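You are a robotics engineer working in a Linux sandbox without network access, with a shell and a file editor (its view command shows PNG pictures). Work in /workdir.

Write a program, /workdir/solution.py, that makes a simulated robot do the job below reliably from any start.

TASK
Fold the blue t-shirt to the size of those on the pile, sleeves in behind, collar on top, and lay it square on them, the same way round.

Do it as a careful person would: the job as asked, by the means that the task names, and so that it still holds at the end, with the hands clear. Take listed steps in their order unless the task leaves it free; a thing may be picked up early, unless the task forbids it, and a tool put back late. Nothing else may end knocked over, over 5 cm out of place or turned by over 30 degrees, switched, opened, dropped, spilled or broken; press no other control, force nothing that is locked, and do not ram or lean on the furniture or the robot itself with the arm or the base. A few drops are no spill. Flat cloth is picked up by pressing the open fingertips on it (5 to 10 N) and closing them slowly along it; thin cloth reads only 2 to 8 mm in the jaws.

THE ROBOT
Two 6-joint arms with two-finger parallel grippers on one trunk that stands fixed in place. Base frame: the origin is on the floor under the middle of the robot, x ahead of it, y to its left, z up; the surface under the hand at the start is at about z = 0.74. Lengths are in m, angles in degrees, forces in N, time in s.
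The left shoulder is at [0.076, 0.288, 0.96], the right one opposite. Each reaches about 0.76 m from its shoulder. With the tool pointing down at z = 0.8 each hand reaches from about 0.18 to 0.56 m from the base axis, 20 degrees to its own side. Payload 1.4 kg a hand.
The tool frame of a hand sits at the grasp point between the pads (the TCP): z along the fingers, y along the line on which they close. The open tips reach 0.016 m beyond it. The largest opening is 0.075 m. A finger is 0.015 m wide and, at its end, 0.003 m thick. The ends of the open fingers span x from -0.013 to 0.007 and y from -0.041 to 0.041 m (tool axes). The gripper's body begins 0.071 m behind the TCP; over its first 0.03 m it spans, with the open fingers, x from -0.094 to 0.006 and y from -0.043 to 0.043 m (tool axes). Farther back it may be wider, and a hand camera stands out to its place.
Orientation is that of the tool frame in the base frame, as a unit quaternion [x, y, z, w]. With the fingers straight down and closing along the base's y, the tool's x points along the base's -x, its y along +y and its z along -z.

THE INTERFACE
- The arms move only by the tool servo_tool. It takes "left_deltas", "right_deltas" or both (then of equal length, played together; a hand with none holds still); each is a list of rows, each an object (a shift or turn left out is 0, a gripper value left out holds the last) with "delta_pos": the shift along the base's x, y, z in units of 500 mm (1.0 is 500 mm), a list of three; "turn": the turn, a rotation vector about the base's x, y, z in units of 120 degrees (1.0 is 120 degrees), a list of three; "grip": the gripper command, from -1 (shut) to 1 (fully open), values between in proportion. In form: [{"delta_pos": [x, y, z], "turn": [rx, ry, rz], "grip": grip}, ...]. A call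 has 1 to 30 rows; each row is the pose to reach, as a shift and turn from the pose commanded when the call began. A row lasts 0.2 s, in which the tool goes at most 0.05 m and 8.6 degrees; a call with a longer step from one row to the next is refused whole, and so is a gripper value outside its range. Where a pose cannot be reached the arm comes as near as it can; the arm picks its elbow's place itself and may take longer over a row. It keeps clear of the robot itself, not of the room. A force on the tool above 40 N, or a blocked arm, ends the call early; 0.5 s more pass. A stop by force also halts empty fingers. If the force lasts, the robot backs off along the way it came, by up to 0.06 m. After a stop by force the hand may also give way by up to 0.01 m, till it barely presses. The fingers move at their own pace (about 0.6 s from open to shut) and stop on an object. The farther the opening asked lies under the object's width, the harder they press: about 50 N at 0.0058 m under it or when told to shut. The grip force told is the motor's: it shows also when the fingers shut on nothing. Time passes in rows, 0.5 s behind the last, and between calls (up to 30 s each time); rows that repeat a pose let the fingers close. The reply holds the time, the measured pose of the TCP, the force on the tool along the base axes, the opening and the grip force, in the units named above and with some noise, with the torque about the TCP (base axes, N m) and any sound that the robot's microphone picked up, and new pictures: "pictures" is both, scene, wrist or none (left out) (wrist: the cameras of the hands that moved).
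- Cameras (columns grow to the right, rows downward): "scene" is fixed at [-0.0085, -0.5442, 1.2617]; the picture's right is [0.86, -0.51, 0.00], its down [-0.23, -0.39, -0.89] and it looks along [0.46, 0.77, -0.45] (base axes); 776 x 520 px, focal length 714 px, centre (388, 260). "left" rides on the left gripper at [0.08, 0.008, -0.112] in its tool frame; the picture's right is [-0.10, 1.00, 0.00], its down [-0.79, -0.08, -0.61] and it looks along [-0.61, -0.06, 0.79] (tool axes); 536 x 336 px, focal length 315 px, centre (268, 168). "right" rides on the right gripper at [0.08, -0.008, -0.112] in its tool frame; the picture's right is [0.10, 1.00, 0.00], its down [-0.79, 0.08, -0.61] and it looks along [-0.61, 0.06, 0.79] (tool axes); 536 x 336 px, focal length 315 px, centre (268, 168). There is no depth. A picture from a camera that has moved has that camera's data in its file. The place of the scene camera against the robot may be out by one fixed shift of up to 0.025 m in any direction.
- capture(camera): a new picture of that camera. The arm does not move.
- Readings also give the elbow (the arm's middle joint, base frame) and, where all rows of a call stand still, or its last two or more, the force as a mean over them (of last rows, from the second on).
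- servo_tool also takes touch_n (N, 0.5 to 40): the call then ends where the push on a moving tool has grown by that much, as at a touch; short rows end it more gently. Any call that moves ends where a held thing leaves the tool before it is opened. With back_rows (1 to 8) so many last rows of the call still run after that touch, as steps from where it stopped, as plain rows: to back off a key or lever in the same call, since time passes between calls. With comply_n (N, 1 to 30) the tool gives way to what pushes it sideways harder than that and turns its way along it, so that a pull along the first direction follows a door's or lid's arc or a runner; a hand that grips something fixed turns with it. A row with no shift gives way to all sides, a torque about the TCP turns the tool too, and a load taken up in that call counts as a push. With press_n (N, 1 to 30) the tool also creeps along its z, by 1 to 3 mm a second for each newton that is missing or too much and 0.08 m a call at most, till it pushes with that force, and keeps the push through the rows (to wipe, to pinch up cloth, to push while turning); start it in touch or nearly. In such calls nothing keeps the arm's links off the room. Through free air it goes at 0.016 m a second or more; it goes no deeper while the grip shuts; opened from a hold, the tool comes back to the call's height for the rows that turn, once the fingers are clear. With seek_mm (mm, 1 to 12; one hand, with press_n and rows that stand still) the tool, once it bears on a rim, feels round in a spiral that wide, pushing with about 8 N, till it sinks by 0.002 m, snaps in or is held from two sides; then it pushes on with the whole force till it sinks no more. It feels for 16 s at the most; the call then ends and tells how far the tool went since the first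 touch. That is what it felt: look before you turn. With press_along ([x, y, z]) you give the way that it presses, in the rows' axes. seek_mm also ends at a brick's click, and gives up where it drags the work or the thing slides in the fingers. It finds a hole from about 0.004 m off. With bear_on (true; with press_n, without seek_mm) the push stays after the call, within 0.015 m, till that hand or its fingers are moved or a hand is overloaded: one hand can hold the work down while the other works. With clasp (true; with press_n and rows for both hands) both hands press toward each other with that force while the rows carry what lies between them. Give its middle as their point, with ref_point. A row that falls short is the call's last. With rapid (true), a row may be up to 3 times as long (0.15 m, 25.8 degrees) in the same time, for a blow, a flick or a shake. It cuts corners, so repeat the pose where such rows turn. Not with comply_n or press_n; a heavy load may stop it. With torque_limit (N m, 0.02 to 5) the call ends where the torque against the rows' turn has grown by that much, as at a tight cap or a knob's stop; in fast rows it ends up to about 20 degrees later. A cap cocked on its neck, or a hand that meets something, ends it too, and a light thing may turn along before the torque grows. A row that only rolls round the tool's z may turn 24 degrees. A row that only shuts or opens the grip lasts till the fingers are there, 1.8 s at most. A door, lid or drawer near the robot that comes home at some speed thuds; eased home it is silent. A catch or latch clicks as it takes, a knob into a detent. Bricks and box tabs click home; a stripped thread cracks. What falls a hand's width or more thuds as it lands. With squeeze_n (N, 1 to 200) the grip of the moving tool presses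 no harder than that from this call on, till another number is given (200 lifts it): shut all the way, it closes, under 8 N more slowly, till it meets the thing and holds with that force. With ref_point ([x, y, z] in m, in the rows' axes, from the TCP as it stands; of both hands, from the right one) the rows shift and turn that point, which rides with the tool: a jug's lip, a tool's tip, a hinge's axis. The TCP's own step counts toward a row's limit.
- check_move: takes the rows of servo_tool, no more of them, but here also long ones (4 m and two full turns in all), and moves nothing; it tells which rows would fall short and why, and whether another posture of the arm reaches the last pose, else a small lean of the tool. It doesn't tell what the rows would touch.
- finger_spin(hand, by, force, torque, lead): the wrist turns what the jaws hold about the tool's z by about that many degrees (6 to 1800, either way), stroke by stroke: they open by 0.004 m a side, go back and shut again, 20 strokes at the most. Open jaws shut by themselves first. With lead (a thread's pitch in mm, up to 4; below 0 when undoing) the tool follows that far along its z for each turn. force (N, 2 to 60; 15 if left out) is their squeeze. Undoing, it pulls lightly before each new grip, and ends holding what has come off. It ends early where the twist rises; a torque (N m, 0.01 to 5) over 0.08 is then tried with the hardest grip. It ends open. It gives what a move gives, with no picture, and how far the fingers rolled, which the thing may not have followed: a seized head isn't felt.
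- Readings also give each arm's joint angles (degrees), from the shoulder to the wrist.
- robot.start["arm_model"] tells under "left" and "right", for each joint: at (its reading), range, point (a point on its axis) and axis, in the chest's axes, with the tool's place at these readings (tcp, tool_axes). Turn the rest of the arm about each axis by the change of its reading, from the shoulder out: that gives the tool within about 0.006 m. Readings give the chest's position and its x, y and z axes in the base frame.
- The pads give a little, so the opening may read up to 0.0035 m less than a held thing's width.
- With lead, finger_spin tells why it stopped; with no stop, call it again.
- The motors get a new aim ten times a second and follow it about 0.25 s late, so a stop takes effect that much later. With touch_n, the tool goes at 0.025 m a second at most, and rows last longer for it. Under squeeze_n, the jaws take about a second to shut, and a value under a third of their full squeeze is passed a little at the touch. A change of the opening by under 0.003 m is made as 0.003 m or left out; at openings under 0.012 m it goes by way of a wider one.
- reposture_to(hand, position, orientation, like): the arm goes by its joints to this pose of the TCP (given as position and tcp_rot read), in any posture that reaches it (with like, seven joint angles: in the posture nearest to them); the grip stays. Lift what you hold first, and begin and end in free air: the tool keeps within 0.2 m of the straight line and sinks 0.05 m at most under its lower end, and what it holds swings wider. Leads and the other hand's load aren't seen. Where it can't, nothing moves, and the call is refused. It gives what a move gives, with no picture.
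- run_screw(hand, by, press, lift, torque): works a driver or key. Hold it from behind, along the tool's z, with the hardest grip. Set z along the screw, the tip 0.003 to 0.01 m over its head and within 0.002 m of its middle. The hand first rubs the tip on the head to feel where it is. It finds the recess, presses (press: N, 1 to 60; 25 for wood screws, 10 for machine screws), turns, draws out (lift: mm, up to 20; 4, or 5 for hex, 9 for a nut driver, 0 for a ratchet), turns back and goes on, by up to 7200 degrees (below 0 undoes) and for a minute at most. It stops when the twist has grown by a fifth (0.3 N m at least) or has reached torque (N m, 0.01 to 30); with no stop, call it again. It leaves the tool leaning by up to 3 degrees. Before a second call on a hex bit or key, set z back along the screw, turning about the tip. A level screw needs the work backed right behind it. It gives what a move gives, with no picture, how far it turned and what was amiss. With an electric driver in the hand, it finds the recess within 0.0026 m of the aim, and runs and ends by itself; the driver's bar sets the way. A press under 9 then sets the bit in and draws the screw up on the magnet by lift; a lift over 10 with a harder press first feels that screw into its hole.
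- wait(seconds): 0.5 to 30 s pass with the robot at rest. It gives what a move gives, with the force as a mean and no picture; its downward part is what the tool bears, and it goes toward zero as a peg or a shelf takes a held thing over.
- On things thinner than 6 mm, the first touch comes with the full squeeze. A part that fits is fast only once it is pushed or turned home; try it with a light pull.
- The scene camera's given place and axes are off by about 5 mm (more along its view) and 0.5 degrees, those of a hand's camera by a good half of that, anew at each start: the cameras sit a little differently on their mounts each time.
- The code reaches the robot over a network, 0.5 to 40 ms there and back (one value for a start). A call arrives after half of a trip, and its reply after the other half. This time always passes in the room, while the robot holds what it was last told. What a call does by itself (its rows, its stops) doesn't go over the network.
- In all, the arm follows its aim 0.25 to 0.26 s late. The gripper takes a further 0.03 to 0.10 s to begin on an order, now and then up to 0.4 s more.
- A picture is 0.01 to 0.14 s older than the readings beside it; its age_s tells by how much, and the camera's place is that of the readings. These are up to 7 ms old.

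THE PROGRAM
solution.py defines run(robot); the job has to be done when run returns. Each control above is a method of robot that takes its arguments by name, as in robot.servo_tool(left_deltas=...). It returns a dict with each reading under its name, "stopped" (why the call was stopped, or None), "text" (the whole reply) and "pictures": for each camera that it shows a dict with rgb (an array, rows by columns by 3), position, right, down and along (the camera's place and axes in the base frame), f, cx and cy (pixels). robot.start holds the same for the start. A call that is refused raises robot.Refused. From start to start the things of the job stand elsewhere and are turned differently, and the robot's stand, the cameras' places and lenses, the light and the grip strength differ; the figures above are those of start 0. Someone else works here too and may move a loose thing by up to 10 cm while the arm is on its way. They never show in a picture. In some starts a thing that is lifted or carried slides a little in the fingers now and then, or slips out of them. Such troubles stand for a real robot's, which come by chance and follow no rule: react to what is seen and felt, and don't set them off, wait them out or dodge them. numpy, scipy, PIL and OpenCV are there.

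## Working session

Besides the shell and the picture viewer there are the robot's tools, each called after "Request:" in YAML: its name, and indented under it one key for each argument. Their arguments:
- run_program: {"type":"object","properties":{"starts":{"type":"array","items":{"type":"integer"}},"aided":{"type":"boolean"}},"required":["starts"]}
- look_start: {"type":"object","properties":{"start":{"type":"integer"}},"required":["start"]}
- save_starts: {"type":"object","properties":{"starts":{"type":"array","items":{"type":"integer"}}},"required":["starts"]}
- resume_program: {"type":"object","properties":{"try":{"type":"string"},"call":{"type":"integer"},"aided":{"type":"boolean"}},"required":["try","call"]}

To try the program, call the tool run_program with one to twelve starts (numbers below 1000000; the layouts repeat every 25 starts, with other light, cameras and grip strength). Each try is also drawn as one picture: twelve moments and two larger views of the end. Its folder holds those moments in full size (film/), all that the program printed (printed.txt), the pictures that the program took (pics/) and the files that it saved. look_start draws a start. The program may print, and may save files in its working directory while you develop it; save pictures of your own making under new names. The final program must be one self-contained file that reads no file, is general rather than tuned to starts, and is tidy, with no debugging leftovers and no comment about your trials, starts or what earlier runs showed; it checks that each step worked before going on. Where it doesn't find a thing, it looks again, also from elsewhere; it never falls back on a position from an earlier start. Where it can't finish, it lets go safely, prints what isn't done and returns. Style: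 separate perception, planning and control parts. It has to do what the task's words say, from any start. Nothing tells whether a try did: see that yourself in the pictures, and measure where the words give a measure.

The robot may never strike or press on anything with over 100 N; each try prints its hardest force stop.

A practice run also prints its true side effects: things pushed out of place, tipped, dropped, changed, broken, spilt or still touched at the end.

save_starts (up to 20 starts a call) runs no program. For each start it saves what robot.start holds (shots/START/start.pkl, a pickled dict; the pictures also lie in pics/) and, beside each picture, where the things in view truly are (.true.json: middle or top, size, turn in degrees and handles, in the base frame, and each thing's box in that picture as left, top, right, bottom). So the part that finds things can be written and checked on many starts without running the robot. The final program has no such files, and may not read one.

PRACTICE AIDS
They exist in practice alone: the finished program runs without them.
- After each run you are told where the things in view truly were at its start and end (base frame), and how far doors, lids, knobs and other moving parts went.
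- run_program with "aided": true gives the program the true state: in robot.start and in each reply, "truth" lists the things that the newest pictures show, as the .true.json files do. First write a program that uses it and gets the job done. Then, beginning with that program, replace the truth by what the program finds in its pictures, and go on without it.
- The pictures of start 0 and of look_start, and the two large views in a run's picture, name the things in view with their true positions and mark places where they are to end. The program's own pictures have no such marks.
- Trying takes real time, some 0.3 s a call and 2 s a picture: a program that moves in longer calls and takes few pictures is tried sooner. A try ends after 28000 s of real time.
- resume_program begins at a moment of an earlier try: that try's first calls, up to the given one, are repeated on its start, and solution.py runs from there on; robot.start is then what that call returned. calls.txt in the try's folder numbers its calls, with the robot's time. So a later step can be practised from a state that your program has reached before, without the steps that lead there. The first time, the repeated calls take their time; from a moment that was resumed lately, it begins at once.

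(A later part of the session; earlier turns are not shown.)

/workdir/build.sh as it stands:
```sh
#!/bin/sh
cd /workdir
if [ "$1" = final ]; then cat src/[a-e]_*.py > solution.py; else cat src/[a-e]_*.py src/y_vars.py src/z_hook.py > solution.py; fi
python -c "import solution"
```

```bash
cd /workdir && cat src/c_planning.py src/d_control.py
```

```text
# ======================================================================================
# Planning
# ======================================================================================
# A move is a dict {hand: Pose}; a path is a list of moves.

REST = {"left": hand_pose((0.27, 0.32), 0.24, -10, (10, 0)),
        "right": hand_pose((0.27, -0.32), 0.24, 0, (10, 0))}
MOST_ROLL, MOST_LEAN = 108, 70

HALF_FOLD_AT = 0.218              # from the hem
HALF_FOLD_GRIP = 0.143            # to either side of the middle
RELEASE_DRAG = 0.025              # how far the half-folded shirt follows the fingers as they leave
SIDE_FOLD_AT = 0.095              # to the left of the middle
SIDE_FOLD_GRIP = (0.02, -0.008)   # beyond the first fold, and beyond the collar's middle
# The hands' way over the pile: u of their middle; then v, height, the right hand's rise and its lean.
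S_LAY_AT = -0.006
S_LAY = [(0.095, 0.345, 0.03, 15), (0.085, 0.31, 0.03, 15), (0.005, 0.225, 0.03, 15), (-0.1, 0.195, 0.03, 15),
         (-0.118, 0.155, 0.03, 15), (0.003, 0.098, 0, 15), (0.037, 0.045, 0, 10), (0.062, 0.026, 0, 5)]
LIP_DEPTH = {"left": 0.025, "right": 0.02}        # the layers are thicker at the near end
# Where both folds cross, and where the sleeves overlap: u, v, height, yaw and opening.
SMOOTHING = [(-0.095, -0.06, 0.012, -90, 0.02), (-0.018, 0.008, 0.008, -60, 0.015)]
STATION = Frame(0.33, -0.14, 15)  # where both hands reach the pile best
MOST_SLANT = 23                   # of the pile's course
PUSH_HEIGHT, PUSH_LEAN = 0.007, 9  # the fingertips lead, and bear on the lowest shirt of the pile
PUSH_AT, PUSH_REACH = 0.004, PILE_WIDTH / 2 + 0.004
PUSH_GAP = {1: 0.025, -1: 0.04}   # on the way back the folded shirt may overhang the pile
PUSH_LAG = (0.008, 0.006)         # where the pile comes to rest, from where it is pushed back to


def raised(move, height):
    return {hand: pose.moved(UP * height) for hand, pose in move.items()}


def step_count(a, b, step, angle_step=7):
    return max(1, *(int(np.ceil(max(np.linalg.norm(a[hand].tip - b[hand].tip) / step,
                                    np.linalg.norm(turn_between(a[hand].rot, b[hand].rot)) / angle_step)))
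                    for hand in b))


def line(a, b, step, angle_step=7):
    """The straight path from one move to the next, without the first."""
    count = step_count(a, b, step, angle_step)
    return [{hand: a[hand].moved((b[hand].tip - a[hand].tip) * share, turn_between(a[hand].rot, b[hand].rot) * share)
             for hand in b} for share in np.arange(1, count + 1) / count]


def between(hand, a, b, share):
    """A pose on the way between two others, with the wrist's roll changing evenly, clear of its stops."""
    axis = np.cross(a.rot[:, 2], b.rot[:, 2])
    pose = a.moved(share * (b.tip - a.tip), share * np.degrees(axis))
    roll = np.interp(share, (0, 1), [Posture(hand, end).roll for end in (a, b)])
    for _ in range(3):
        pose = pose.moved(0, (roll - Posture(hand, pose).roll) * pose.rot[:, 2])
    return pose


def reachable(hand, pose, calibration):
    return Posture(hand, pose).reachable and Posture(hand, calibration.reading(hand, pose)).reachable


def within_reach(hand, poses, calibration):
    """The same fingertip path, with the hand gradually leaning and rolling where the arm needs it."""
    def ramped(needs):
        index = np.arange(len(needs))
        return (np.asarray(needs) - 3 * np.abs(index[:, None] - index)).max(1)

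    def leaning(pose, angle):
        return pose.moved(0, -angle * Posture(hand, pose).side)

    def least_lean(pose):
        options = sorted(range(-20, MOST_LEAN, 2), key=abs)
        too_far = Posture(hand, pose).stretch > 0.45
        return next((a for a in options if reachable(hand, leaning(pose, a), calibration)), MOST_LEAN * too_far)

    leans = np.array([least_lean(p) for p in poses])
    poses = [leaning(p, a) for p, a in zip(poses, ramped(leans.clip(0)) - ramped((-leans).clip(0)))]
    rolls = np.array([Posture(hand, calibration.reading(hand, p)).roll for p in poses])
    way = np.sign(rolls[np.abs(rolls).argmax()])
    excess = ramped(np.maximum(way * rolls - MOST_ROLL, 0))
    return [p.moved(0, -way * a * p.rot[:, 2]) for p, a in zip(poses, excess)]


def stance(hand, xy, yaw, calibration, least):
    """The smallest change of yaw, and then the smallest pitch, that lets a hand press at a place."""
    for change in sorted(range(-40, 41, 5), key=abs):
        for pitch in range(least, 46):
            tilt = pitch * heading(yaw + change)
            if all(reachable(hand, hand_pose(xy, h, yaw + change, tilt), calibration) for h in (-0.02, 0.03)):
                return change, pitch
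    raise Unfinished(f"the {hand} hand cannot reach the t-shirt")


def viewpoint(hand, xy, height=0.42, ray=36):
    """A pose that shows a place between the open fingers, from as nearly overhead as can be."""
    target = np.array([*xy, TABLE])
    azimuth = bearing(target - SHOULDER[hand])
    cos, sin = heading(ray)
    for back in np.arange(0, 0.45, 0.03):
        for lower in (0, 0.03, 0.06):
            eye = target + (height - lower) * UP - back * np.append(heading(azimuth), 0)
            sight = (target - eye) / np.linalg.norm(target - eye)
            for across in (90, 75, 60, 45, 30):
                closing = np.append(heading(azimuth + 90 + (across if hand == "right" else -across)), 0)
                closing = closing - sight * (closing @ sight)
                closing /= np.linalg.norm(closing)
                behind = np.cross(closing, sight)
                rot = np.column_stack([cos * behind - sin * sight, closing, sin * behind + cos * sight])
                pose = Pose(eye - rot @ TIP_TO_CAMERA, rot)
                posture = Posture(hand, pose)
                if posture.reachable and abs(posture.roll) < MOST_ROLL:
                    return pose
    return REST[hand]


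class Hold(NamedTuple):
    """Both hands on one fold line, which runs along `angle` from the right hand to the left.

    Yaws count from that line; a pitch swings the tips along the hand's yaw, a lean to the
    right of the line. `rise` is how much higher the right hand is than the left.
    """
    x: float
    y: float
    angle: float
    height: float
    span: float
    left_yaw: float
    right_yaw: float
    left_pitch: float
    right_pitch: float
    left_lean: float = 0.0
    right_lean: float = 0.0
    rise: float = 0.0

    def move(self):
        move = {}
        for hand, side, yaw, pitch, lean in (("left", 1, self.left_yaw, self.left_pitch, self.left_lean),
                                             ("right", -1, self.right_yaw, self.right_pitch, self.right_lean)):
            xy = (self.x, self.y) + side * self.span / 2 * heading(self.angle)
            tilt = pitch * heading(self.angle + yaw) + lean * heading(self.angle - 90)
            move[hand] = hand_pose(xy, self.height - side * self.rise / 2, self.angle + yaw, tilt)
        return move


def through(holds, step):
    """The path through a row of holds, without the first; the hands keep their distance."""
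    path = []
    for a, b in zip(holds, holds[1:]):
        count = step_count(a.move(), b.move(), step)
        path += [Hold(*values).move() for values in np.linspace(a, b, count + 1)[1:]]
    return path


def half_fold_grip(shirt, calibration):
    """The hands on the flat shirt's waist line, facing each other."""
    left, right = shirt.world([(HALF_FOLD_AT, HALF_FOLD_GRIP), (HALF_FOLD_AT, -HALF_FOLD_GRIP)])
    left_yaw, left_pitch = stance("left", left, shirt.angle - 90, calibration, 10)
    right_yaw, right_pitch = stance("right", right, shirt.angle + 90, calibration, 10)
    return Hold(*(left + right) / 2, shirt.angle + 90, 0, 2 * HALF_FOLD_GRIP,
                left_yaw - 180, right_yaw, left_pitch, right_pitch)


def half_fold_paths(grip, target):
    """Hang the shirt from its waist, then draw it down so that it trails out, face up, at the target."""
    span = grip.span + 0.006

    def over(u, height, lean):
        return Hold(*target.world((u, 0)), target.angle + 90, height, span, -180, -10, 10, 12, lean, lean)

    top = over(0.21, 0.24, 20)
    carry = [grip, grip._replace(height=0.05, span=span - 0.002),
             grip._replace(height=0.24, span=span, left_lean=10, right_lean=10), top]
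    lay = [top, over(0.19, 0.19, 25), over(0.10, 0.10, 25), over(0.04, 0.045, 20), over(0, 0.022, 10)]
    return through(carry, 0.03), through(lay, 0.025)


def side_fold_grip(halved, collar, calibration):
    """The hands one behind the other on the line where the left sleeve is to turn under."""
    near = halved.world((SIDE_FOLD_GRIP[0], SIDE_FOLD_AT))
    far = halved.world(halved.local(collar.xy) + (SIDE_FOLD_GRIP[1], SIDE_FOLD_AT))
    angle = bearing(far - near)
    left_yaw, left_pitch = stance("left", far, angle - 10, calibration, 5)
    right_yaw, right_pitch = stance("right", near, angle, calibration, 28)
    return Hold(*(near + far) / 2, angle, 0.003, np.linalg.norm(far - near),
                left_yaw - 10, right_yaw, left_pitch, right_pitch)


def side_fold_paths(grip, pile):
    """Hang the shirt over the pile and lay it in an S: out to the right, and back over itself.

    The long right flap goes down first, is drawn straight and ends up underneath; the short
    left one hangs inside the second stroke, so both sleeves are behind the front panel.
    """
    span = grip.span + 0.004

    def over(v, height, rise, lean):
        xy = pile.world((S_LAY_AT + rise / 6, v))         # a raised near end swings the cloth back
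        return Hold(*xy, pile.angle, PILE_HEIGHT + height, span, -20, 0, 5, 8, 20, -lean, rise)

    lay = [over(*point) for point in S_LAY]
    carry = [grip, grip._replace(height=0.05),
             grip._replace(height=0.36, span=span, left_lean=10, right_lean=-10), lay[0]]
    return through(carry, 0.03), through(lay, 0.02)


def plough_moves(end, direction):
    """Draw the fingers out of a fold along the table, smoothing its edge down as they go."""
    return [{hand: Pose(np.append(pose.tip[:2] + out * direction, TABLE + height), pose.rot)
             for hand, pose in end.items()} for out, height in ((0.02, 0.018), (0.035, 0.009), (0.05, 0.009))]


def lip_moves(end, direction):
    """Where the fingers rise out of a fold, and where they then press the lip that it leaves."""
    return ({hand: pose.moved(np.append(0.005 * direction, 0.04)) for hand, pose in end.items()},
            {hand: pose.moved(np.append(0.016 * direction, -LIP_DEPTH[hand])) for hand, pose in end.items()})


def smoothing_moves(pile):
    """Where the right hand presses the folded shirt flat, each with the opening of its fingers."""
    return [({"right": hand_pose(pile.world((u, v)), PILE_HEIGHT + height, pile.angle + yaw)}, opening)
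            for u, v, height, yaw, opening in SMOOTHING]


def pile_hover(hand, pile):
    """A hand a little above the pile, much as it will stand to lay the shirt, with the pile in its view."""
    u, v, yaw, pitch = {"left": (-0.04, 0.06, -35, 5), "right": (-0.085, 0, 0, -6)}[hand]
    return {hand: hand_pose(pile.world((u, v)), 0.15, pile.angle + yaw, pitch * heading(pile.angle + yaw))}


def half_fold_place(pile):
    """Where to lay the half-folded shirt: aslant, in the free part of the table beside the pile."""
    return Frame(0.42, np.clip(0.0, pile.y + 0.31, pile.y + 0.485), 50)


def within_slant(pile, goal):
    """The place nearest to a goal that the pile can be pushed to from its side."""
    leeway = abs(goal.y - pile.y) * np.tan(np.radians(MOST_SLANT))
    return goal._replace(x=np.clip(goal.x, pile.x - leeway, pile.x + leeway))


def pile_station(pile, halved):
    """Where to slide the pile to: as near to the left arm as the half-folded shirt allows."""
    corners = mirrored([(0, 0.165), (0.03, 0.205), (0.125, 0.23), (0.19, 0.137)])
    rim = halved.world(np.vstack(np.linspace(corners, np.roll(corners, -1, 0), 30)))
    for y in np.arange(STATION.y, pile.y, -0.004):
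        station = within_slant(pile, STATION._replace(y=y))
        gaps = [np.abs(Frame(*frame).local(rim)) - (0.09, PILE_WIDTH / 2) for frame in np.linspace(pile, station, 12)]
        if np.max(gaps, axis=2).min() > 0.01:
            return station
    return pile


def pusher(pile, way, gap, height=0.0):
    """The right hand's open fingertips beside the pile, to push it to the left (way 1) or right (-1)."""
    xy = pile.world((PUSH_AT, -way * (PUSH_REACH + gap)))
    return {"right": hand_pose(xy, height, pile.angle - 90 * way, way * PUSH_LEAN * pile.axes[1])}


def pushed_pile(pose, way):
    """Where the pile lies when the pushing hand is at a pose."""
    return Frame(*pose.tip[:2], bearing(way * pose.rot[:, 1])).shifted(-PUSH_AT, way * PUSH_REACH)


def push_moves(pile, goal, way, margin):
    """The moves that bring the fingers onto the table beside the pile, and those that slide it to a goal.

    The fingers slip along its edge, so the pile has to turn square to its course, and to the goal's angle last.
    """
    def square_to(xy):
        return np.clip(bearing(way * (xy - pile.xy)) - 90, -MOST_SLANT - 8, MOST_SLANT + 8)

    goal, length = within_slant(pile, goal), abs(goal.y - pile.y)
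    bend = goal.xy - way * min(0.1, length / 2) * heading((square_to(goal.xy) + goal.angle) / 2 + 90)
    aslant = pile._replace(angle=square_to(bend))
    course = [pile, aslant.shifted(0, way * min(0.02, length / 4)), Frame(*bend, aslant.angle), goal]
    beside = pusher(pile, way, PUSH_GAP[way] + margin)
    return ([raised(beside, height) for height in (0.12, 0.02, -0.01)],
            [beside] + [pusher(frame, way, 0) for frame in course])


# ======================================================================================
# Control
# ======================================================================================

class Arms:
    """Moves the hands through true poses, allowing for the calibration and the soft joints."""
    STIFFNESS = np.array([80, 72, 80, 20, 30, 30.0])      # N m per radian
    EMPTY = 0.001                                         # a smaller opening has no cloth in it
    SHORT_ROW = re.compile(r"(\w+) hand out of reach.*?row (\d+).*?short by ([\d.]+) m and ([\d.]+)")

    def __init__(self, robot, calibration):
        self.robot, self.calibration, self.reading = robot, calibration, robot.start
        self.sent = {hand: read_pose(robot.start, hand) for hand in HANDS}

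    # ---- state

    def aim(self, hands=HANDS):
        return {hand: self.calibration.truly(hand, self.sent[hand]) for hand in hands}

    def where(self, hand):
        return self.calibration.truly(hand, read_pose(self.reading, hand))

    def distance(self, move):
        return max(np.linalg.norm(self.where(hand).tip - pose.tip) for hand, pose in move.items())

    def gap(self, hand):
        return self.reading[hand + "_finger_gap"]

    def holds(self, hand):
        return self.EMPTY < self.gap(hand) < 0.015

    def push_down(self, hand):
        return self.reading.get(hand + "_mean force", self.reading[hand + "_wrist_force"])[2]

    def view(self, hand):
        return View({**self.reading, "pictures": self.robot.capture(camera=hand)["pictures"]}, hand)

    # ---- calls

    def _commands(self, path, ease):
        """The poses to command so that the fingertips truly follow the path."""
        columns = {}
        for hand in path[0]:
            poses = [move[hand] for move in path]
            poses = within_reach(hand, poses, self.calibration) if ease else poses
            columns[hand] = [self.calibration.reading(hand, pose) for pose in poses]
        commands, last = [], self.sent
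        for poses in zip(*columns.values()):
            move = dict(zip(columns, poses))
            commands += line(last, move, 0.045, 8)
            last = move
        return commands

    def _call(self, commands, openings=()):
        """One call of servo_tool; gives how many of its rows are behind the hands, 0 if they are held up."""
        rows = {}
        for hand in commands[0]:
            start = self.sent[hand]
            rows[hand + "_deltas"] = [
                {"delta_pos": ((pose.tip - start.tip - TIP * (pose.rot - start.rot)[:, 2]) / 0.5).tolist(),
                 "turn": (turn_between(start.rot, pose.rot) / 120).tolist()}
                for pose in (move[hand] for move in commands)]
            for row, opening in zip(rows[hand + "_deltas"], openings):
                row["grip"] = 2 * float(opening) / WIDE_OPEN - 1
        self.reading = self.robot.servo_tool(**rows)
        if self.reading["stopped"]:
            self.sent.update({hand: read_pose(self.reading, hand) for hand in commands[0]})
            return 0
        short = self.SHORT_ROW.findall(self.reading["text"])      # such a row is the call's last
        done = min([int(row) for _, row, _, _ in short] + [len(commands)])
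        self.sent.update(commands[done - 1])
        for hand, _, distance, angle in short:
            self.sent[hand] = self.sent[hand].towards(read_pose(self.reading, hand), float(distance), float(angle))
        return done if all(float(distance) < 0.03 for _, _, distance, _ in short) else 0

    def _resync(self, hands):
        """In free air a hand stands where it was sent; where it doesn't, the robot has changed its aim."""
        for hand in hands:
            pose, sent = read_pose(self.reading, hand), self.sent[hand]
            if np.linalg.norm(pose.tip - sent.tip) > 0.012 or np.linalg.norm(turn_between(pose.rot, sent.rot)) > 4:
                self.sent[hand] = pose

    def follow(self, path, opening=None, settle=0, ease=True):
        """Run along a path; tells whether it got to the end."""
        commands = self._commands(path, ease)
        commands += commands[-1:] * settle
        openings = [] if opening is None else [opening] * 30
        while commands:
            lead = line(self.sent, commands[0], 0.046, 8.2)
            done = self._call((lead + commands[1:])[:30], openings)
            if not done:
                return False
            commands = commands[max(1, done + 1 - len(lead)):]
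        return True

    def go(self, *moves, step=0.04, **options):
        """Straight through the given moves; tells whether it got to the end."""
        path, last = [], self.aim()
        for move in moves:
            path += line(last, move, step)
            last = move
        return self.follow(path, **options)

    def grip(self, hands, opening):
        self._call([{hand: self.sent[hand] for hand in hands}], [opening])

    # ---- with empty hands

    def fly(self, move):
        """Through free air, above everything on the table; tells whether the open hands arrived."""
        def above(poses):
            return {hand: pose.moved(UP * max(0, TABLE + 0.16 - pose.tip[2])) for hand, pose in poses.items()}

        for _ in range(2):
            start, end = above(self.aim(move)), above(move)
            way = [{hand: between(hand, start[hand], end[hand], share) for hand in move} for share in (1 / 3, 2 / 3)]
            self.go(start, *way, end, move, opening=WIDE_OPEN, settle=1)
            self._resync(move)
            if self.distance(move) < 0.015:
                return True
        return False

    def rest(self, *hands):
        """Take hands out of the way; where the other arm blocks one, that arm goes first."""
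        for hand in hands:
            if self.distance({hand: REST[hand]}) > 0.03 and not self.fly({hand: REST[hand]}):
                for each in sorted(HANDS, key=hand.__eq__):
                    self.fly({each: REST[each]})

    def push(self, descent, stroke):
        """Feel for the table with the right hand, move it along a stroke just above that, and clear again.

        Gives where the stroke ended (None if the fingers didn't get down), and whether it ran freely.
        """
        def height():
            return self.where("right").tip[2] - TABLE

        end, free = None, True
        landed = self.fly(descent[0]) and self.go(descent[1]) and self.go(descent[2], step=0.007, settle=2)
        if landed and height() < 0.014:
            level = max(height(), 0) + PUSH_HEIGHT
            free = self.go(*(raised(move, level) for move in stroke), step=0.015, settle=1)
            free &= height() < level + 0.008
            end = self.where("right")
        back = stroke[0]["right"].tip - stroke[1]["right"].tip
        clear = {"right": self.aim()["right"].moved(0.025 * back / np.linalg.norm(back) + 0.01 * UP)}
        self.go(clear, raised(clear, 0.14))
        return end, free

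    # ---- with cloth

    def _pressing(self, move, forces):
        """The aim beyond a touch at which the soft joints yield so as to press straight down."""
        aim = {}
        for hand, pose in move.items():
            posture = Posture(hand, pose)
            aim[hand] = pose.moved(*posture.effect(-np.degrees(forces[hand] * posture.levers[:, 2] / self.STIFFNESS)))
        return aim

    def pinch(self, move, opening, force):
        """Press the open fingertips on the cloth and close them slowly along it."""
        touch = {hand: p.moved(UP * max(-0.007 * p.rot[2, 0], 0.013 * p.rot[2, 0])) for hand, p in move.items()}
        forces = dict.fromkeys(move, force)
        self.go(raised(touch, 0.02), step=0.03, opening=opening, ease=False)
        self.go(touch, self._pressing(touch, forces), step=0.007, settle=3, ease=False)
        for _ in range(2):
            missing = {hand: force - self.push_down(hand) for hand in move}
            if max(missing.values()) < 1.5:
                break
            forces = {hand: forces[hand] + np.clip(missing[hand], 0, 4) for hand in move}
            self.go(self._pressing(touch, forces), step=0.007, settle=3, ease=False)
        aim = {hand: self.sent[hand] for hand in move}
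        rows = [raised(aim, 0.0003 * (row % 2)) for row in range(7)]      # moving rows keep their pace
        if self._call(rows, np.linspace(opening, 0.008, 8)[1:]) < len(rows):
            self._call(line(self.sent, aim, 0.01))
        self.grip(move, 0.0)

    def carry(self, path, settle):
        """Follow a path with the cloth in both hands; gives the part that is left when one loses it."""
        for _ in range(3):
            arrived = self.follow(path, settle=settle)
            self._resync(HANDS)
            if arrived:
                return []
            path = path[int(np.argmin([self.distance(move) for move in path])):]
            if not all(map(self.holds, HANDS)):
                break
        return path

    def plough(self, stroke):
        """Open a little, follow the stroke and rise clear."""
        self.grip(HANDS, 0.02)
        self.go(*stroke, step=0.012)
        self.go(raised(stroke[-1], 0.06), raised(stroke[-1], 0.16))

    def lift_out(self, move):
        self.grip(HANDS, 0.03)
        self.go(move, step=0.012)

    def pat(self, move, opening):
        """Press lightly on the cloth from above, which sets its folds."""
        self.go(raised(move, 0.06), opening=opening, settle=2)
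        self.go(move, step=0.008, settle=2)
        self.go(raised(move, 0.06), step=0.02)

    def let_go(self):
        """Set down whatever the hands still hold, open them and lift them clear."""
        holding = [hand for hand in HANDS if self.holds(hand)]
        if holding:
            lowest = min(pose.tip[2] for pose in self.aim(holding).values())
            self.go(raised(self.aim(), min(0, TABLE + PILE_HEIGHT + 0.04 - lowest)), step=0.02)
        self.grip(HANDS, 0.03)
        self.go(raised(self.aim(), 0.06), step=0.02)
```

```bash
cd /workdir && cat src/e_job.py; cat src/z_hook.py; cat dev/side.py; cat dev/fx.py
```

```text
# ======================================================================================
# Job
# ======================================================================================

class Job:
    LOOKOUTS = [(0.38, -0.42), (0.42, 0.0), (0.4, -0.22), (0.42, 0.2)]
    GLANCES = [(0, 0), (-0.05, -0.04), (0.04, 0.05)]
    TRIES = 3

    def __init__(self, robot):
        self.calibration = Calibration()
        self.arms = Arms(robot, self.calibration)
        self.first_views = [View(robot.start, hand) for hand in HANDS]
        self.home = self.pile = None        # where the pile belongs, and where it is
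        self.laid = False                   # whether the shirt lies on it
        self.snagged = False                # whether it has resisted a push

    # ---- looking

    def overhead(self, xy):
        hand, other = HANDS if xy[1] > 0.15 else HANDS[::-1]
        self.arms.rest(other)
        self.arms.fly({hand: viewpoint(hand, xy)})
        return self.arms.view(hand)

    def find(self, shape, near=None, wide=True):
        """Look for a shape from overhead: round where it should be, then all over the table."""
        places = [near.world((shape.middle, 0)) + glance for glance in self.GLANCES] if near else []
        for xy in places + (self.LOOKOUTS if wide else []):
            views = [self.overhead(xy)]
            frame = locate(shape, views, self.calibration, near, adjust=shape is FLAT_SHIRT)
            glimpse = not frame and search(shape, views, self.calibration, near)
            if glimpse and np.linalg.norm(glimpse.world((shape.middle, 0)) - xy) > 0.05:
                views = [self.overhead(glimpse.world((shape.middle, 0)))]
                frame = locate(shape, views, self.calibration, glimpse, adjust=shape is FLAT_SHIRT)
            if frame:
                return frame
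        return None

    def need(self, shape, near=None):
        frame = self.find(shape, near)
        if frame is None:
            raise Unfinished(f"{shape.name} was not found")
        return frame

    def approach(self, shape, frame, hover, adjust=False):
        """Bring hands to their hover over a thing, following it till they see it where they expect it."""
        for _ in range(self.TRIES + 1):
            move = hover(frame)
            if not self.arms.fly(move):
                raise Unfinished(f"the way to {shape.name} is blocked")
            seen = locate(shape, [self.arms.view(hand) for hand in move], self.calibration, frame, adjust)
            if seen and seen.distance(frame) < 0.03:
                return seen
            frame = seen or self.need(shape, frame)
        raise Unfinished(f"{shape.name} could not be seen clearly from close by")

    # ---- handling the cloth

    def take(self, move, opening, wanted):
        """Pinch the cloth with both hands; one that catches too few layers tries again, pressing harder."""
        todo = dict(move)
        self.arms.pinch(todo, opening, 7)
        for force in (8, 9):
            todo = {hand: move[hand] for hand in todo if self.arms.gap(hand) < wanted[hand]}
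            if todo:
                self.arms.grip(todo, 0.02)
                self.arms.go(raised(todo, 0.03), step=0.015)
                self.arms.pinch(todo, opening, force)
        return all(map(self.arms.holds, HANDS))

    def fold(self, grip, opening, wanted, carry, lay):
        """Take the cloth, hang it up and lay it down; if it is lost on the way up, put it back."""
        left = self.arms.carry(carry, settle=4) if self.take(grip.move(), opening, wanted) else carry
        if left:
            self.arms.follow(carry[:len(carry) - len(left) + 1][::-1])
            self.arms.let_go()
            return False
        left = self.arms.carry(lay, settle=1)
        if left and not self.arms.follow(left):
            raise Unfinished("the t-shirt could not be laid down")
        return True

    def slide_pile(self, goal, attempt):
        """Push the pile from its side towards a goal, and reckon its new place from how far the hand got."""
        way = 1 if goal.y >= self.pile.y else -1
        end, free = self.arms.push(*push_moves(self.pile, goal, way, 0.012 * attempt))
        self.snagged |= not free
        if end:
            self.pile = pushed_pile(end, way)

    # ---- steps

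    def meet_shirt(self, shirt, *levels):
        """Come down over the flat shirt; its known outline calibrates both arms on the way."""
        for height, span in levels:
            def hover(frame):
                return half_fold_grip(frame, self.calibration)._replace(height=height, span=span).move()

            shirt = self.approach(FLAT_SHIRT, shirt, hover, adjust=True)
        return shirt

    def fold_in_half(self, shirt):
        """Fold the hem half behind the collar half; gives the frame of the half-folded shirt."""
        place = half_fold_place(self.pile)
        for _ in range(self.TRIES):
            shirt = self.meet_shirt(shirt, (0.15, 0.34), (0.05, 2 * HALF_FOLD_GRIP))
            grip = half_fold_grip(shirt, self.calibration)
            if self.fold(grip, 0.06, dict.fromkeys(HANDS, 0.0024), *half_fold_paths(grip, place)):
                self.arms.plough(plough_moves(self.arms.aim(), -place.axes[0]))
                return self.need(HALVED_SHIRT, place.shifted(-RELEASE_DRAG))
            shirt = self.need(FLAT_SHIRT, shirt)
        raise Unfinished("the t-shirt would not stay in the fingers")

    def fetch_pile(self, halved):
        """Slide the pile to where both hands reach it, and measure it there with each."""
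        self.arms.rest("left")
        for attempt in range(self.TRIES):
            self.pile = self.approach(PILE, self.pile, lambda frame: pusher(frame, 1, -0.06, 0.15))
            if attempt == 0:
                self.home = self.pile
            station = pile_station(self.pile, halved)
            self.slide_pile(station, attempt)
            self.pile = self.approach(PILE, self.pile, lambda frame: pile_hover("right", frame))
            if self.pile.local(station.xy)[1] < 0.03:
                return
        raise Unfinished("the pile could not be slid within reach of both hands")

    def pile_views(self):
        """Pictures of the pile from close by: the right hand's, with open and shut fingers, then the left's."""
        self.arms.rest("left")
        self.arms.fly(pile_hover("right", self.pile))
        views = [self.arms.view("right")]
        self.arms.grip(["right"], 0.004)
        views.append(self.arms.view("right"))
        self.arms.rest("right")
        self.arms.fly(pile_hover("left", self.pile))
        return views + [self.arms.view("left")]

    def measure_pile(self):
        """Locate the pile with both hands at once, so that they agree on its place."""
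        for _ in range(self.TRIES):
            seen = locate(PILE, self.pile_views(), self.calibration, self.pile, adjust=True)
            if seen and seen.distance(self.pile) < 0.04:
                self.pile = seen
                return
            self.pile = seen or self.need(PILE, self.pile)
        raise Unfinished("the pile could not be seen clearly from close by")

    def meet_halved_shirt(self, halved):
        """Hover over the half-folded shirt: the right hand finds the fold, the left hand the collar."""
        collar = halved.shifted(COLLAR_ON_HALVED)
        for height in (0.07, 0.07, 0.11, 0.07):
            grip = side_fold_grip(halved.shifted(-0.03), collar.shifted(-0.025), self.calibration)
            hover = grip._replace(height=height).move()
            if self.arms.distance({"left": hover["left"]}) > 0.15:
                self.arms.rest("right")
                self.arms.fly(raised({"left": hover["left"]}, 0.16 - height))
            if not self.arms.fly(hover):
                raise Unfinished("the way to the half-folded t-shirt is blocked")
            seen = locate(HALVED_SHIRT, [self.arms.view("right")], self.calibration, halved)
            neck = seen and find_collar([self.arms.view("left")], self.calibration, seen.shifted(COLLAR_ON_HALVED),
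                                        HALVED_SHIRT.top)
            if neck and seen.distance(halved) < 0.035:
                return side_fold_grip(seen, neck, self.calibration)
            halved = seen or self.need(HALVED_SHIRT, halved)
            collar = halved.shifted(COLLAR_ON_HALVED)
        raise Unfinished("the collar of the half-folded t-shirt was not found")

    def smooth(self):
        """Let go of the last fold and pat the shirt flat."""
        out, lip = lip_moves(self.arms.aim(), self.pile.axes[1])
        self.arms.lift_out(out)
        self.arms.pat(lip, 0.009)
        self.arms.go(raised(lip, 0.15))
        self.arms.rest("left")
        for move, opening in smoothing_moves(self.pile):
            self.arms.pat(move, opening)

    def fold_onto_pile(self, halved):
        """Fold both sides behind the front, laying the shirt on the pile as it folds."""
        for _ in range(self.TRIES):
            self.measure_pile()
            grip = self.meet_halved_shirt(halved)
            if self.fold(grip, 0.065, {"left": 0.0036, "right": 0.0026}, *side_fold_paths(grip, self.pile)):
                self.laid = True
                self.smooth()
                return
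            halved = self.need(HALVED_SHIRT, halved)
        raise Unfinished("the half-folded t-shirt would not stay in the fingers")

    def faults(self):
        """What is wrong with the folded shirt on the pile."""
        views = self.pile_views()
        collars = [find_collar([view], self.calibration, self.pile.shifted(COLLAR_ON_PACKET), PACKET_HEIGHT)
                   for view in views[::2]]
        edges = overhang(views, self.calibration, self.pile)
        faults = []
        if not any(abs(self.pile.local(collar.world(NECK))[1]) < 0.025 for collar in collars if collar):
            faults.append("the collar does not show in the middle on top")
        if edges is None or np.abs(edges).max() > 0.025 or np.abs(edges[::2] + edges[1::2]).max() > 0.025:
            faults.append("the folded t-shirt does not match the pile's edges")
        return faults

    def spot_pile(self):
        """Where the pile is now; once the shirt hides it, the shirt shows its place."""
        for glance in self.GLANCES if self.laid else ():
            packet = search(PACKET, [self.overhead(self.pile.xy + glance)], self.calibration, self.pile)
            if packet:
                return packet
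        return self.need(PILE, self.pile)

    def return_pile(self):
        """Slide the pile back to where it stood."""
        for attempt in range(self.TRIES):
            if abs(self.pile.y - self.home.y) > 0.03:
                self.arms.rest("left")
                self.slide_pile(self.home.shifted(*np.negative(PUSH_LAG)), attempt)
                self.pile = self.spot_pile()
        if np.linalg.norm(self.pile.xy - self.home.xy) > 0.05:
            raise Unfinished("the pile is not back in its place")
        if self.snagged:
            raise Unfinished("the pile snagged as it was slid, and may not lie square")

    def fold_shirt(self):
        shirt = locate(FLAT_SHIRT, self.first_views, Calibration(), adjust=True) or self.need(FLAT_SHIRT)
        shirt = self.meet_shirt(shirt, (0.24, 0.42))
        self.pile = self.need(PILE)
        halved = self.fold_in_half(shirt)
        self.fetch_pile(halved)
        self.fold_onto_pile(halved)
        return self.faults()


def run(robot):
    job, undone = Job(robot), []
    try:
        undone += job.fold_shirt()
    except (Unfinished, robot.Refused) as reason:
        undone.append(f"the t-shirt is not folded on the pile: {reason}")
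        job.arms.let_go()
    try:
        if job.home:
            job.return_pile()
    except (Unfinished, robot.Refused) as reason:
        undone.append(str(reason))
    job.arms.rest("right", "left")
    print("Not done: " + "; ".join(undone) if undone else "Done: the t-shirt lies folded on the pile.")


# ---- development hook
import os, sys, time, pickle, traceback
np.set_printoptions(suppress=True, linewidth=200, precision=1)
def log(*a):
    with open('log.txt', 'a') as f: print(*a, file=f)
TRUTH = {}; REC = []; T0 = time.time()
def note(reading):
    for o in reading.get('truth') or []:
        for k in ('blue', 'pink', 'cream'):
            if k in o['name']: TRUTH[k] = o
_call = Arms._call
def call(s, commands, openings=()):
    ok = _call(s, commands, openings); L = s.reading; s.n = getattr(s, 'n', 0) + 1
    names = [f.name for f in traceback.extract_stack()[:-1] if f.name not in ('follow', 'go', '<module>', 'run', '<genexpr>', '<listcomp>', '_run_code', '_run_module_as_main')][-3:]
    t = '#%d t=%.0f %s' % (s.n, L['time_s'], '.'.join(names))
    for h in commands[0]:
        p = read_pose(L, h); t += ' | %s %s e%s %.1fd Fz %.1f gap %.4f %.0fN' % (h[0], (s.where(h).tip * 1000 - (0, 0, 740)).round(), ((p.tip - s.sent[h].tip) * 1000).round(), np.linalg.norm(turn_between(p.rot, s.sent[h].rot)), s.push_down(h), s.gap(h), L[h + '_grasp_force'])
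    log(' '.join(t.split()))
    for l in L['text'].split('\n'):
        if not l.startswith(('left_', 'right_', 'chest', 'time_s', 'left joints allow', 'right joints allow', 'pictures', 'stops so')): log('  >>', l)
    return ok
Arms._call = call
_view = Arms.view
def view(s, hand):
    L = s.robot.capture(camera=hand); note(L); L = {**s.reading, 'pictures': L['pictures']}; v = View(L, hand); v.index = len(REC)
    REC.append(dict(hand=hand, reading=L, mean=s.calibration.mean.copy(), cov=s.calibration.covariance.copy(), truth=dict(TRUTH), by=[f.name for f in traceback.extract_stack()[-5:-1]])); return v
Arms.view = view
_fit = fit; FITS = []
def fit(*a):
    g = _fit(*a); FITS.append(g); return g
_locate = locate
def locate(shape, views, calibration, near=None, adjust=False):
    FITS.clear(); f = _locate(shape, views, calibration, near, adjust); t = ''
    if not FITS: log('LOC', shape.name, [getattr(v, 'index', -1) for v in views], 'NOTHING'); return f
    g = max(FITS, key=lambda s: s.support)
    if shape is FLAT_SHIRT and 'blue' in TRUTH:
        c = np.array(TRUTH['blue']['own_corners'])[:, :2]; hem = (c[0] + c[1]) / 2; T = Frame(*hem, bearing(TRUTH['blue']['neck'][:2] - hem))
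        t = 'err %s %.1f' % (T.local(g.frame.world((.22, 0))) * 1000 - (220, 0), g.frame.angle - T.angle)
    if shape is PILE and 'pink' in TRUTH: t = 'err %s %.1f' % ((g.frame.xy - TRUTH['pink']['centre'][:2]) * 1000, g.frame.angle - TRUTH['pink']['yaw'] - 90)
    if shape is HALVED_SHIRT and 'blue' in TRUTH: t = 'neck %s' % (g.frame.local(TRUTH['blue']['neck'][:2]) * 1000)
    log('LOC', shape.name, [getattr(v, 'index', -1) for v in views], 'ok' if f else 'NONE', '(%.3f %.3f %.1f)' % g.frame, 'sup %.2f spread %.1f' % (g.support, g.spread * 1000), t)
    if adjust and f: log('   cal', *[x for h in HANDS for x in (calibration.of(h)[:6], calibration.of(h)[6:9] * 1000, calibration.of(h)[12:] * 1000)])
    return f
_collar = find_collar
def find_collar(views, calibration, near, height):
    c = _collar(views, calibration, near, height)
    log('COL', [v.index for v in views], *([near.local(c.xy) * 1000, c.angle - near.angle] if c else ['NONE']), *(['neck', c.local(TRUTH['blue']['neck'][:2]) * 1000] if c and 'blue' in TRUTH else [])); return c
_overhang = overhang
def overhang(views, calibration, pile):
    o = _overhang(views, calibration, pile); log('OVER', [v.index for v in views], None if o is None else o * 1000, 'pile', '(%.4f %.4f %.1f)' % pile, 'true', TRUTH.get('pink', {}).get('centre')); return o
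_search = search
def search(shape, views, calibration, near=None):
    f = _search(shape, views, calibration, near)
    if shape is PACKET: log('PACKET', [v.index for v in views], f and '(%.4f %.4f %.1f)' % f, 'true', TRUTH.get('pink', {}).get('centre'))
    return f
_run = run
def run(robot):
    st = int(os.getcwd().split('start')[-1].split('_')[0]); note(robot.start)
    if st in VARS: log('VAR', VARS[st])
    for k, x in VARS.get(st, {}).items():
        globals()[k] = x
    try:
        if robot.start['time_s'] > 1: exec(open('/workdir/dev/exp.py').read(), globals()); experiment(robot)
        else: _run(robot)
    except Exception: log(traceback.format_exc()); print('EXC')
    pickle.dump(REC, open('rec.pkl', 'wb')); log('wall %.0f' % (time.time() - T0))
"""side.py RUN...: scene pictures of the final packet, zoomed"""
import cv2,glob,numpy as np,sys,os
sys.path.insert(0,'/workdir/dev'); from common import *
ims=[]
for r in sys.argv[1:]:
  for d in sorted(glob.glob(f'/workdir/runs/{r}*'),key=os.path.getmtime):
    fs=glob.glob(d+'/snap_*final_scene.jpg') or sorted(glob.glob(d+'/film/*'))[10:11]; im=cv2.imread(fs[0])
    h=cv2.cvtColor(im,cv2.COLOR_BGR2HSV); m=((h[...,0]>95)&(h[...,0]<115)&(h[...,1]>50)&(h[...,2]>120)).astype('u1'); m=cv2.morphologyEx(m,cv2.MORPH_OPEN,np.ones((5,5)))
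    n,lab,stats,cen=cv2.connectedComponentsWithStats(m); cx,cy=cen[1+stats[1:,4].argmax()].astype(int) if n>1 else (300,300)
    im=cv2.copyMakeBorder(im,200,200,200,200,0); c=im[cy+200-110:cy+200+130,cx+200-140:cx+200+140]; c=cv2.resize(c,(420,360),interpolation=cv2.INTER_CUBIC); cv2.putText(c,d.split('/')[-1].replace('start',''),(3,14),0,.5,(0,255,255),1); ims.append(c)
cv2.imwrite('/workdir/v/a.png',tile(ims,int(os.environ.get('COLS',4))))
"""fx.py RUN RUN ...: top-down views of the packets of resumed tries"""
import sys,glob,re; sys.path.insert(0,'/workdir/dev'); from rec import *
ims=[]; N=int(os.environ.get('N',300)); size=0.3; res=size/N
for r_ in sys.argv[1:]:
  for d in sorted(glob.glob(f'/workdir/runs/{r_}*'),key=os.path.getmtime):
    R=pickle.load(open(d+'/rec.pkl','rb')); L=open(d+'/log.txt').read(); m=re.findall(r'OVER \[(\d+), (\d+), (\d+)\] (.*?) pile \(([-\d. ]+)\)',L); tag=d.split('/')[-1].replace('start','')
    if 'Traceback' in L: print(tag,L[L.index('Traceback'):][-600:])
    for l in re.findall(r'SHAPE (?!final)(.*)',L): print('   ',l)
    if not m: print(tag,'no packet'); continue
    for mm in m:
        im=np.zeros((N,N,3),np.uint8); P=true_pile(R[int(mm[0])]); E=Frame(*map(float,mm[4].split()))
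        for i in (int(mm[1]),int(mm[0])):
            r=R[i]; v=View(r['reading'],r['hand'])
            U,V=np.meshgrid(np.linspace(size/2,-size/2,N),np.linspace(size/2,-size/2,N),indexing='ij')
            W=P.world(np.dstack([U,V])); px=v.project(np.dstack([W,np.clip(0.805-0.1*U,0.797,0.815)]),r['mean'][Calibration.part(r['hand'])]).astype('f4')-.5
            a=cv2.remap(np.ascontiguousarray(r['reading']['pictures'][r['hand']]['rgb']),px[...,0],px[...,1],cv2.INTER_LINEAR)[...,::-1]; k=(v.sample(v.clear,px,0)>0)|(im.sum(2)==0); im[k]=a[k]
        q=lambda uv:(int((size/2-uv[1])/res),int((size/2-uv[0])/res))
        cv2.rectangle(im,q((.1145,.0945)),q((-.1145,-.0945)),(255,255,255),1)
        b=r['truth']['blue']; C=P.local(np.array(b['corners'])[:,:2])
        cv2.polylines(im,[np.array([q(c) for c in C])],True,(0,0,255),1); cv2.circle(im,q(P.local(b['neck'][:2])),3,(0,255,255),-1)
        cv2.putText(im,tag,(3,14),0,.5,(0,255,255),1); ims.append(im)
        C=np.array(sorted(C.tolist())); C=np.array(sorted(C[:2].tolist(),key=lambda c:-c[1])+sorted(C[2:].tolist(),key=lambda c:-c[1]))
        print(tag,' '.join('%d,%d'%tuple(c) for c in (C*1000).round()),'neck %d,%d'%tuple((P.local(b['neck'][:2])*1000).round()),'top',round(b['top_z']*1000-782),'mid',round(b['centre'][2]*1000-782),'tips',(P.local(np.array(b['own_corners'])[2:,:2])[:,1]*1000).round().astype(int).tolist(),'over',re.sub(r'\.5|\s+(?=\s)','',mm[3]),'err %d,%d'%tuple((P.local(E.xy)*1000).round()),'%.0f'%(E.angle-P.angle),'' if not os.environ.get('V') else re.findall(r'VAR (.*)',L))
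cv2.imwrite('/workdir/v/a.png',tile(ims,min(len(ims),int(os.environ.get('COLS',6)))))
```

```bash
cd /workdir && cp -r src dev/src_082 && ./build.sh final && wc -l solution.py && awk 'length>120' solution.py | wc -l && tail -25 solution.py
```

```text
1200 solution.py
0

    def fold_shirt(self):
        shirt = locate(FLAT_SHIRT, self.first_views, Calibration(), adjust=True) or self.need(FLAT_SHIRT)
        shirt = self.meet_shirt(shirt, (0.24, 0.42))
        self.pile = self.need(PILE)
        halved = self.fold_in_half(shirt)
        self.fetch_pile(halved)
        self.fold_onto_pile(halved)
        return self.faults()


def run(robot):
    job, undone = Job(robot), []
    try:
        undone += job.fold_shirt()
    except (Unfinished, robot.Refused) as reason:
        undone.append(f"the t-shirt is not folded on the pile: {reason}")
        job.arms.let_go()
    try:
        if job.home:
            job.return_pile()
    except (Unfinished, robot.Refused) as reason:
        undone.append(str(reason))
    job.arms.rest("right", "left")
    print("Not done: " + "; ".join(undone) if undone else "Done: the t-shirt lies folded on the pile.")
```

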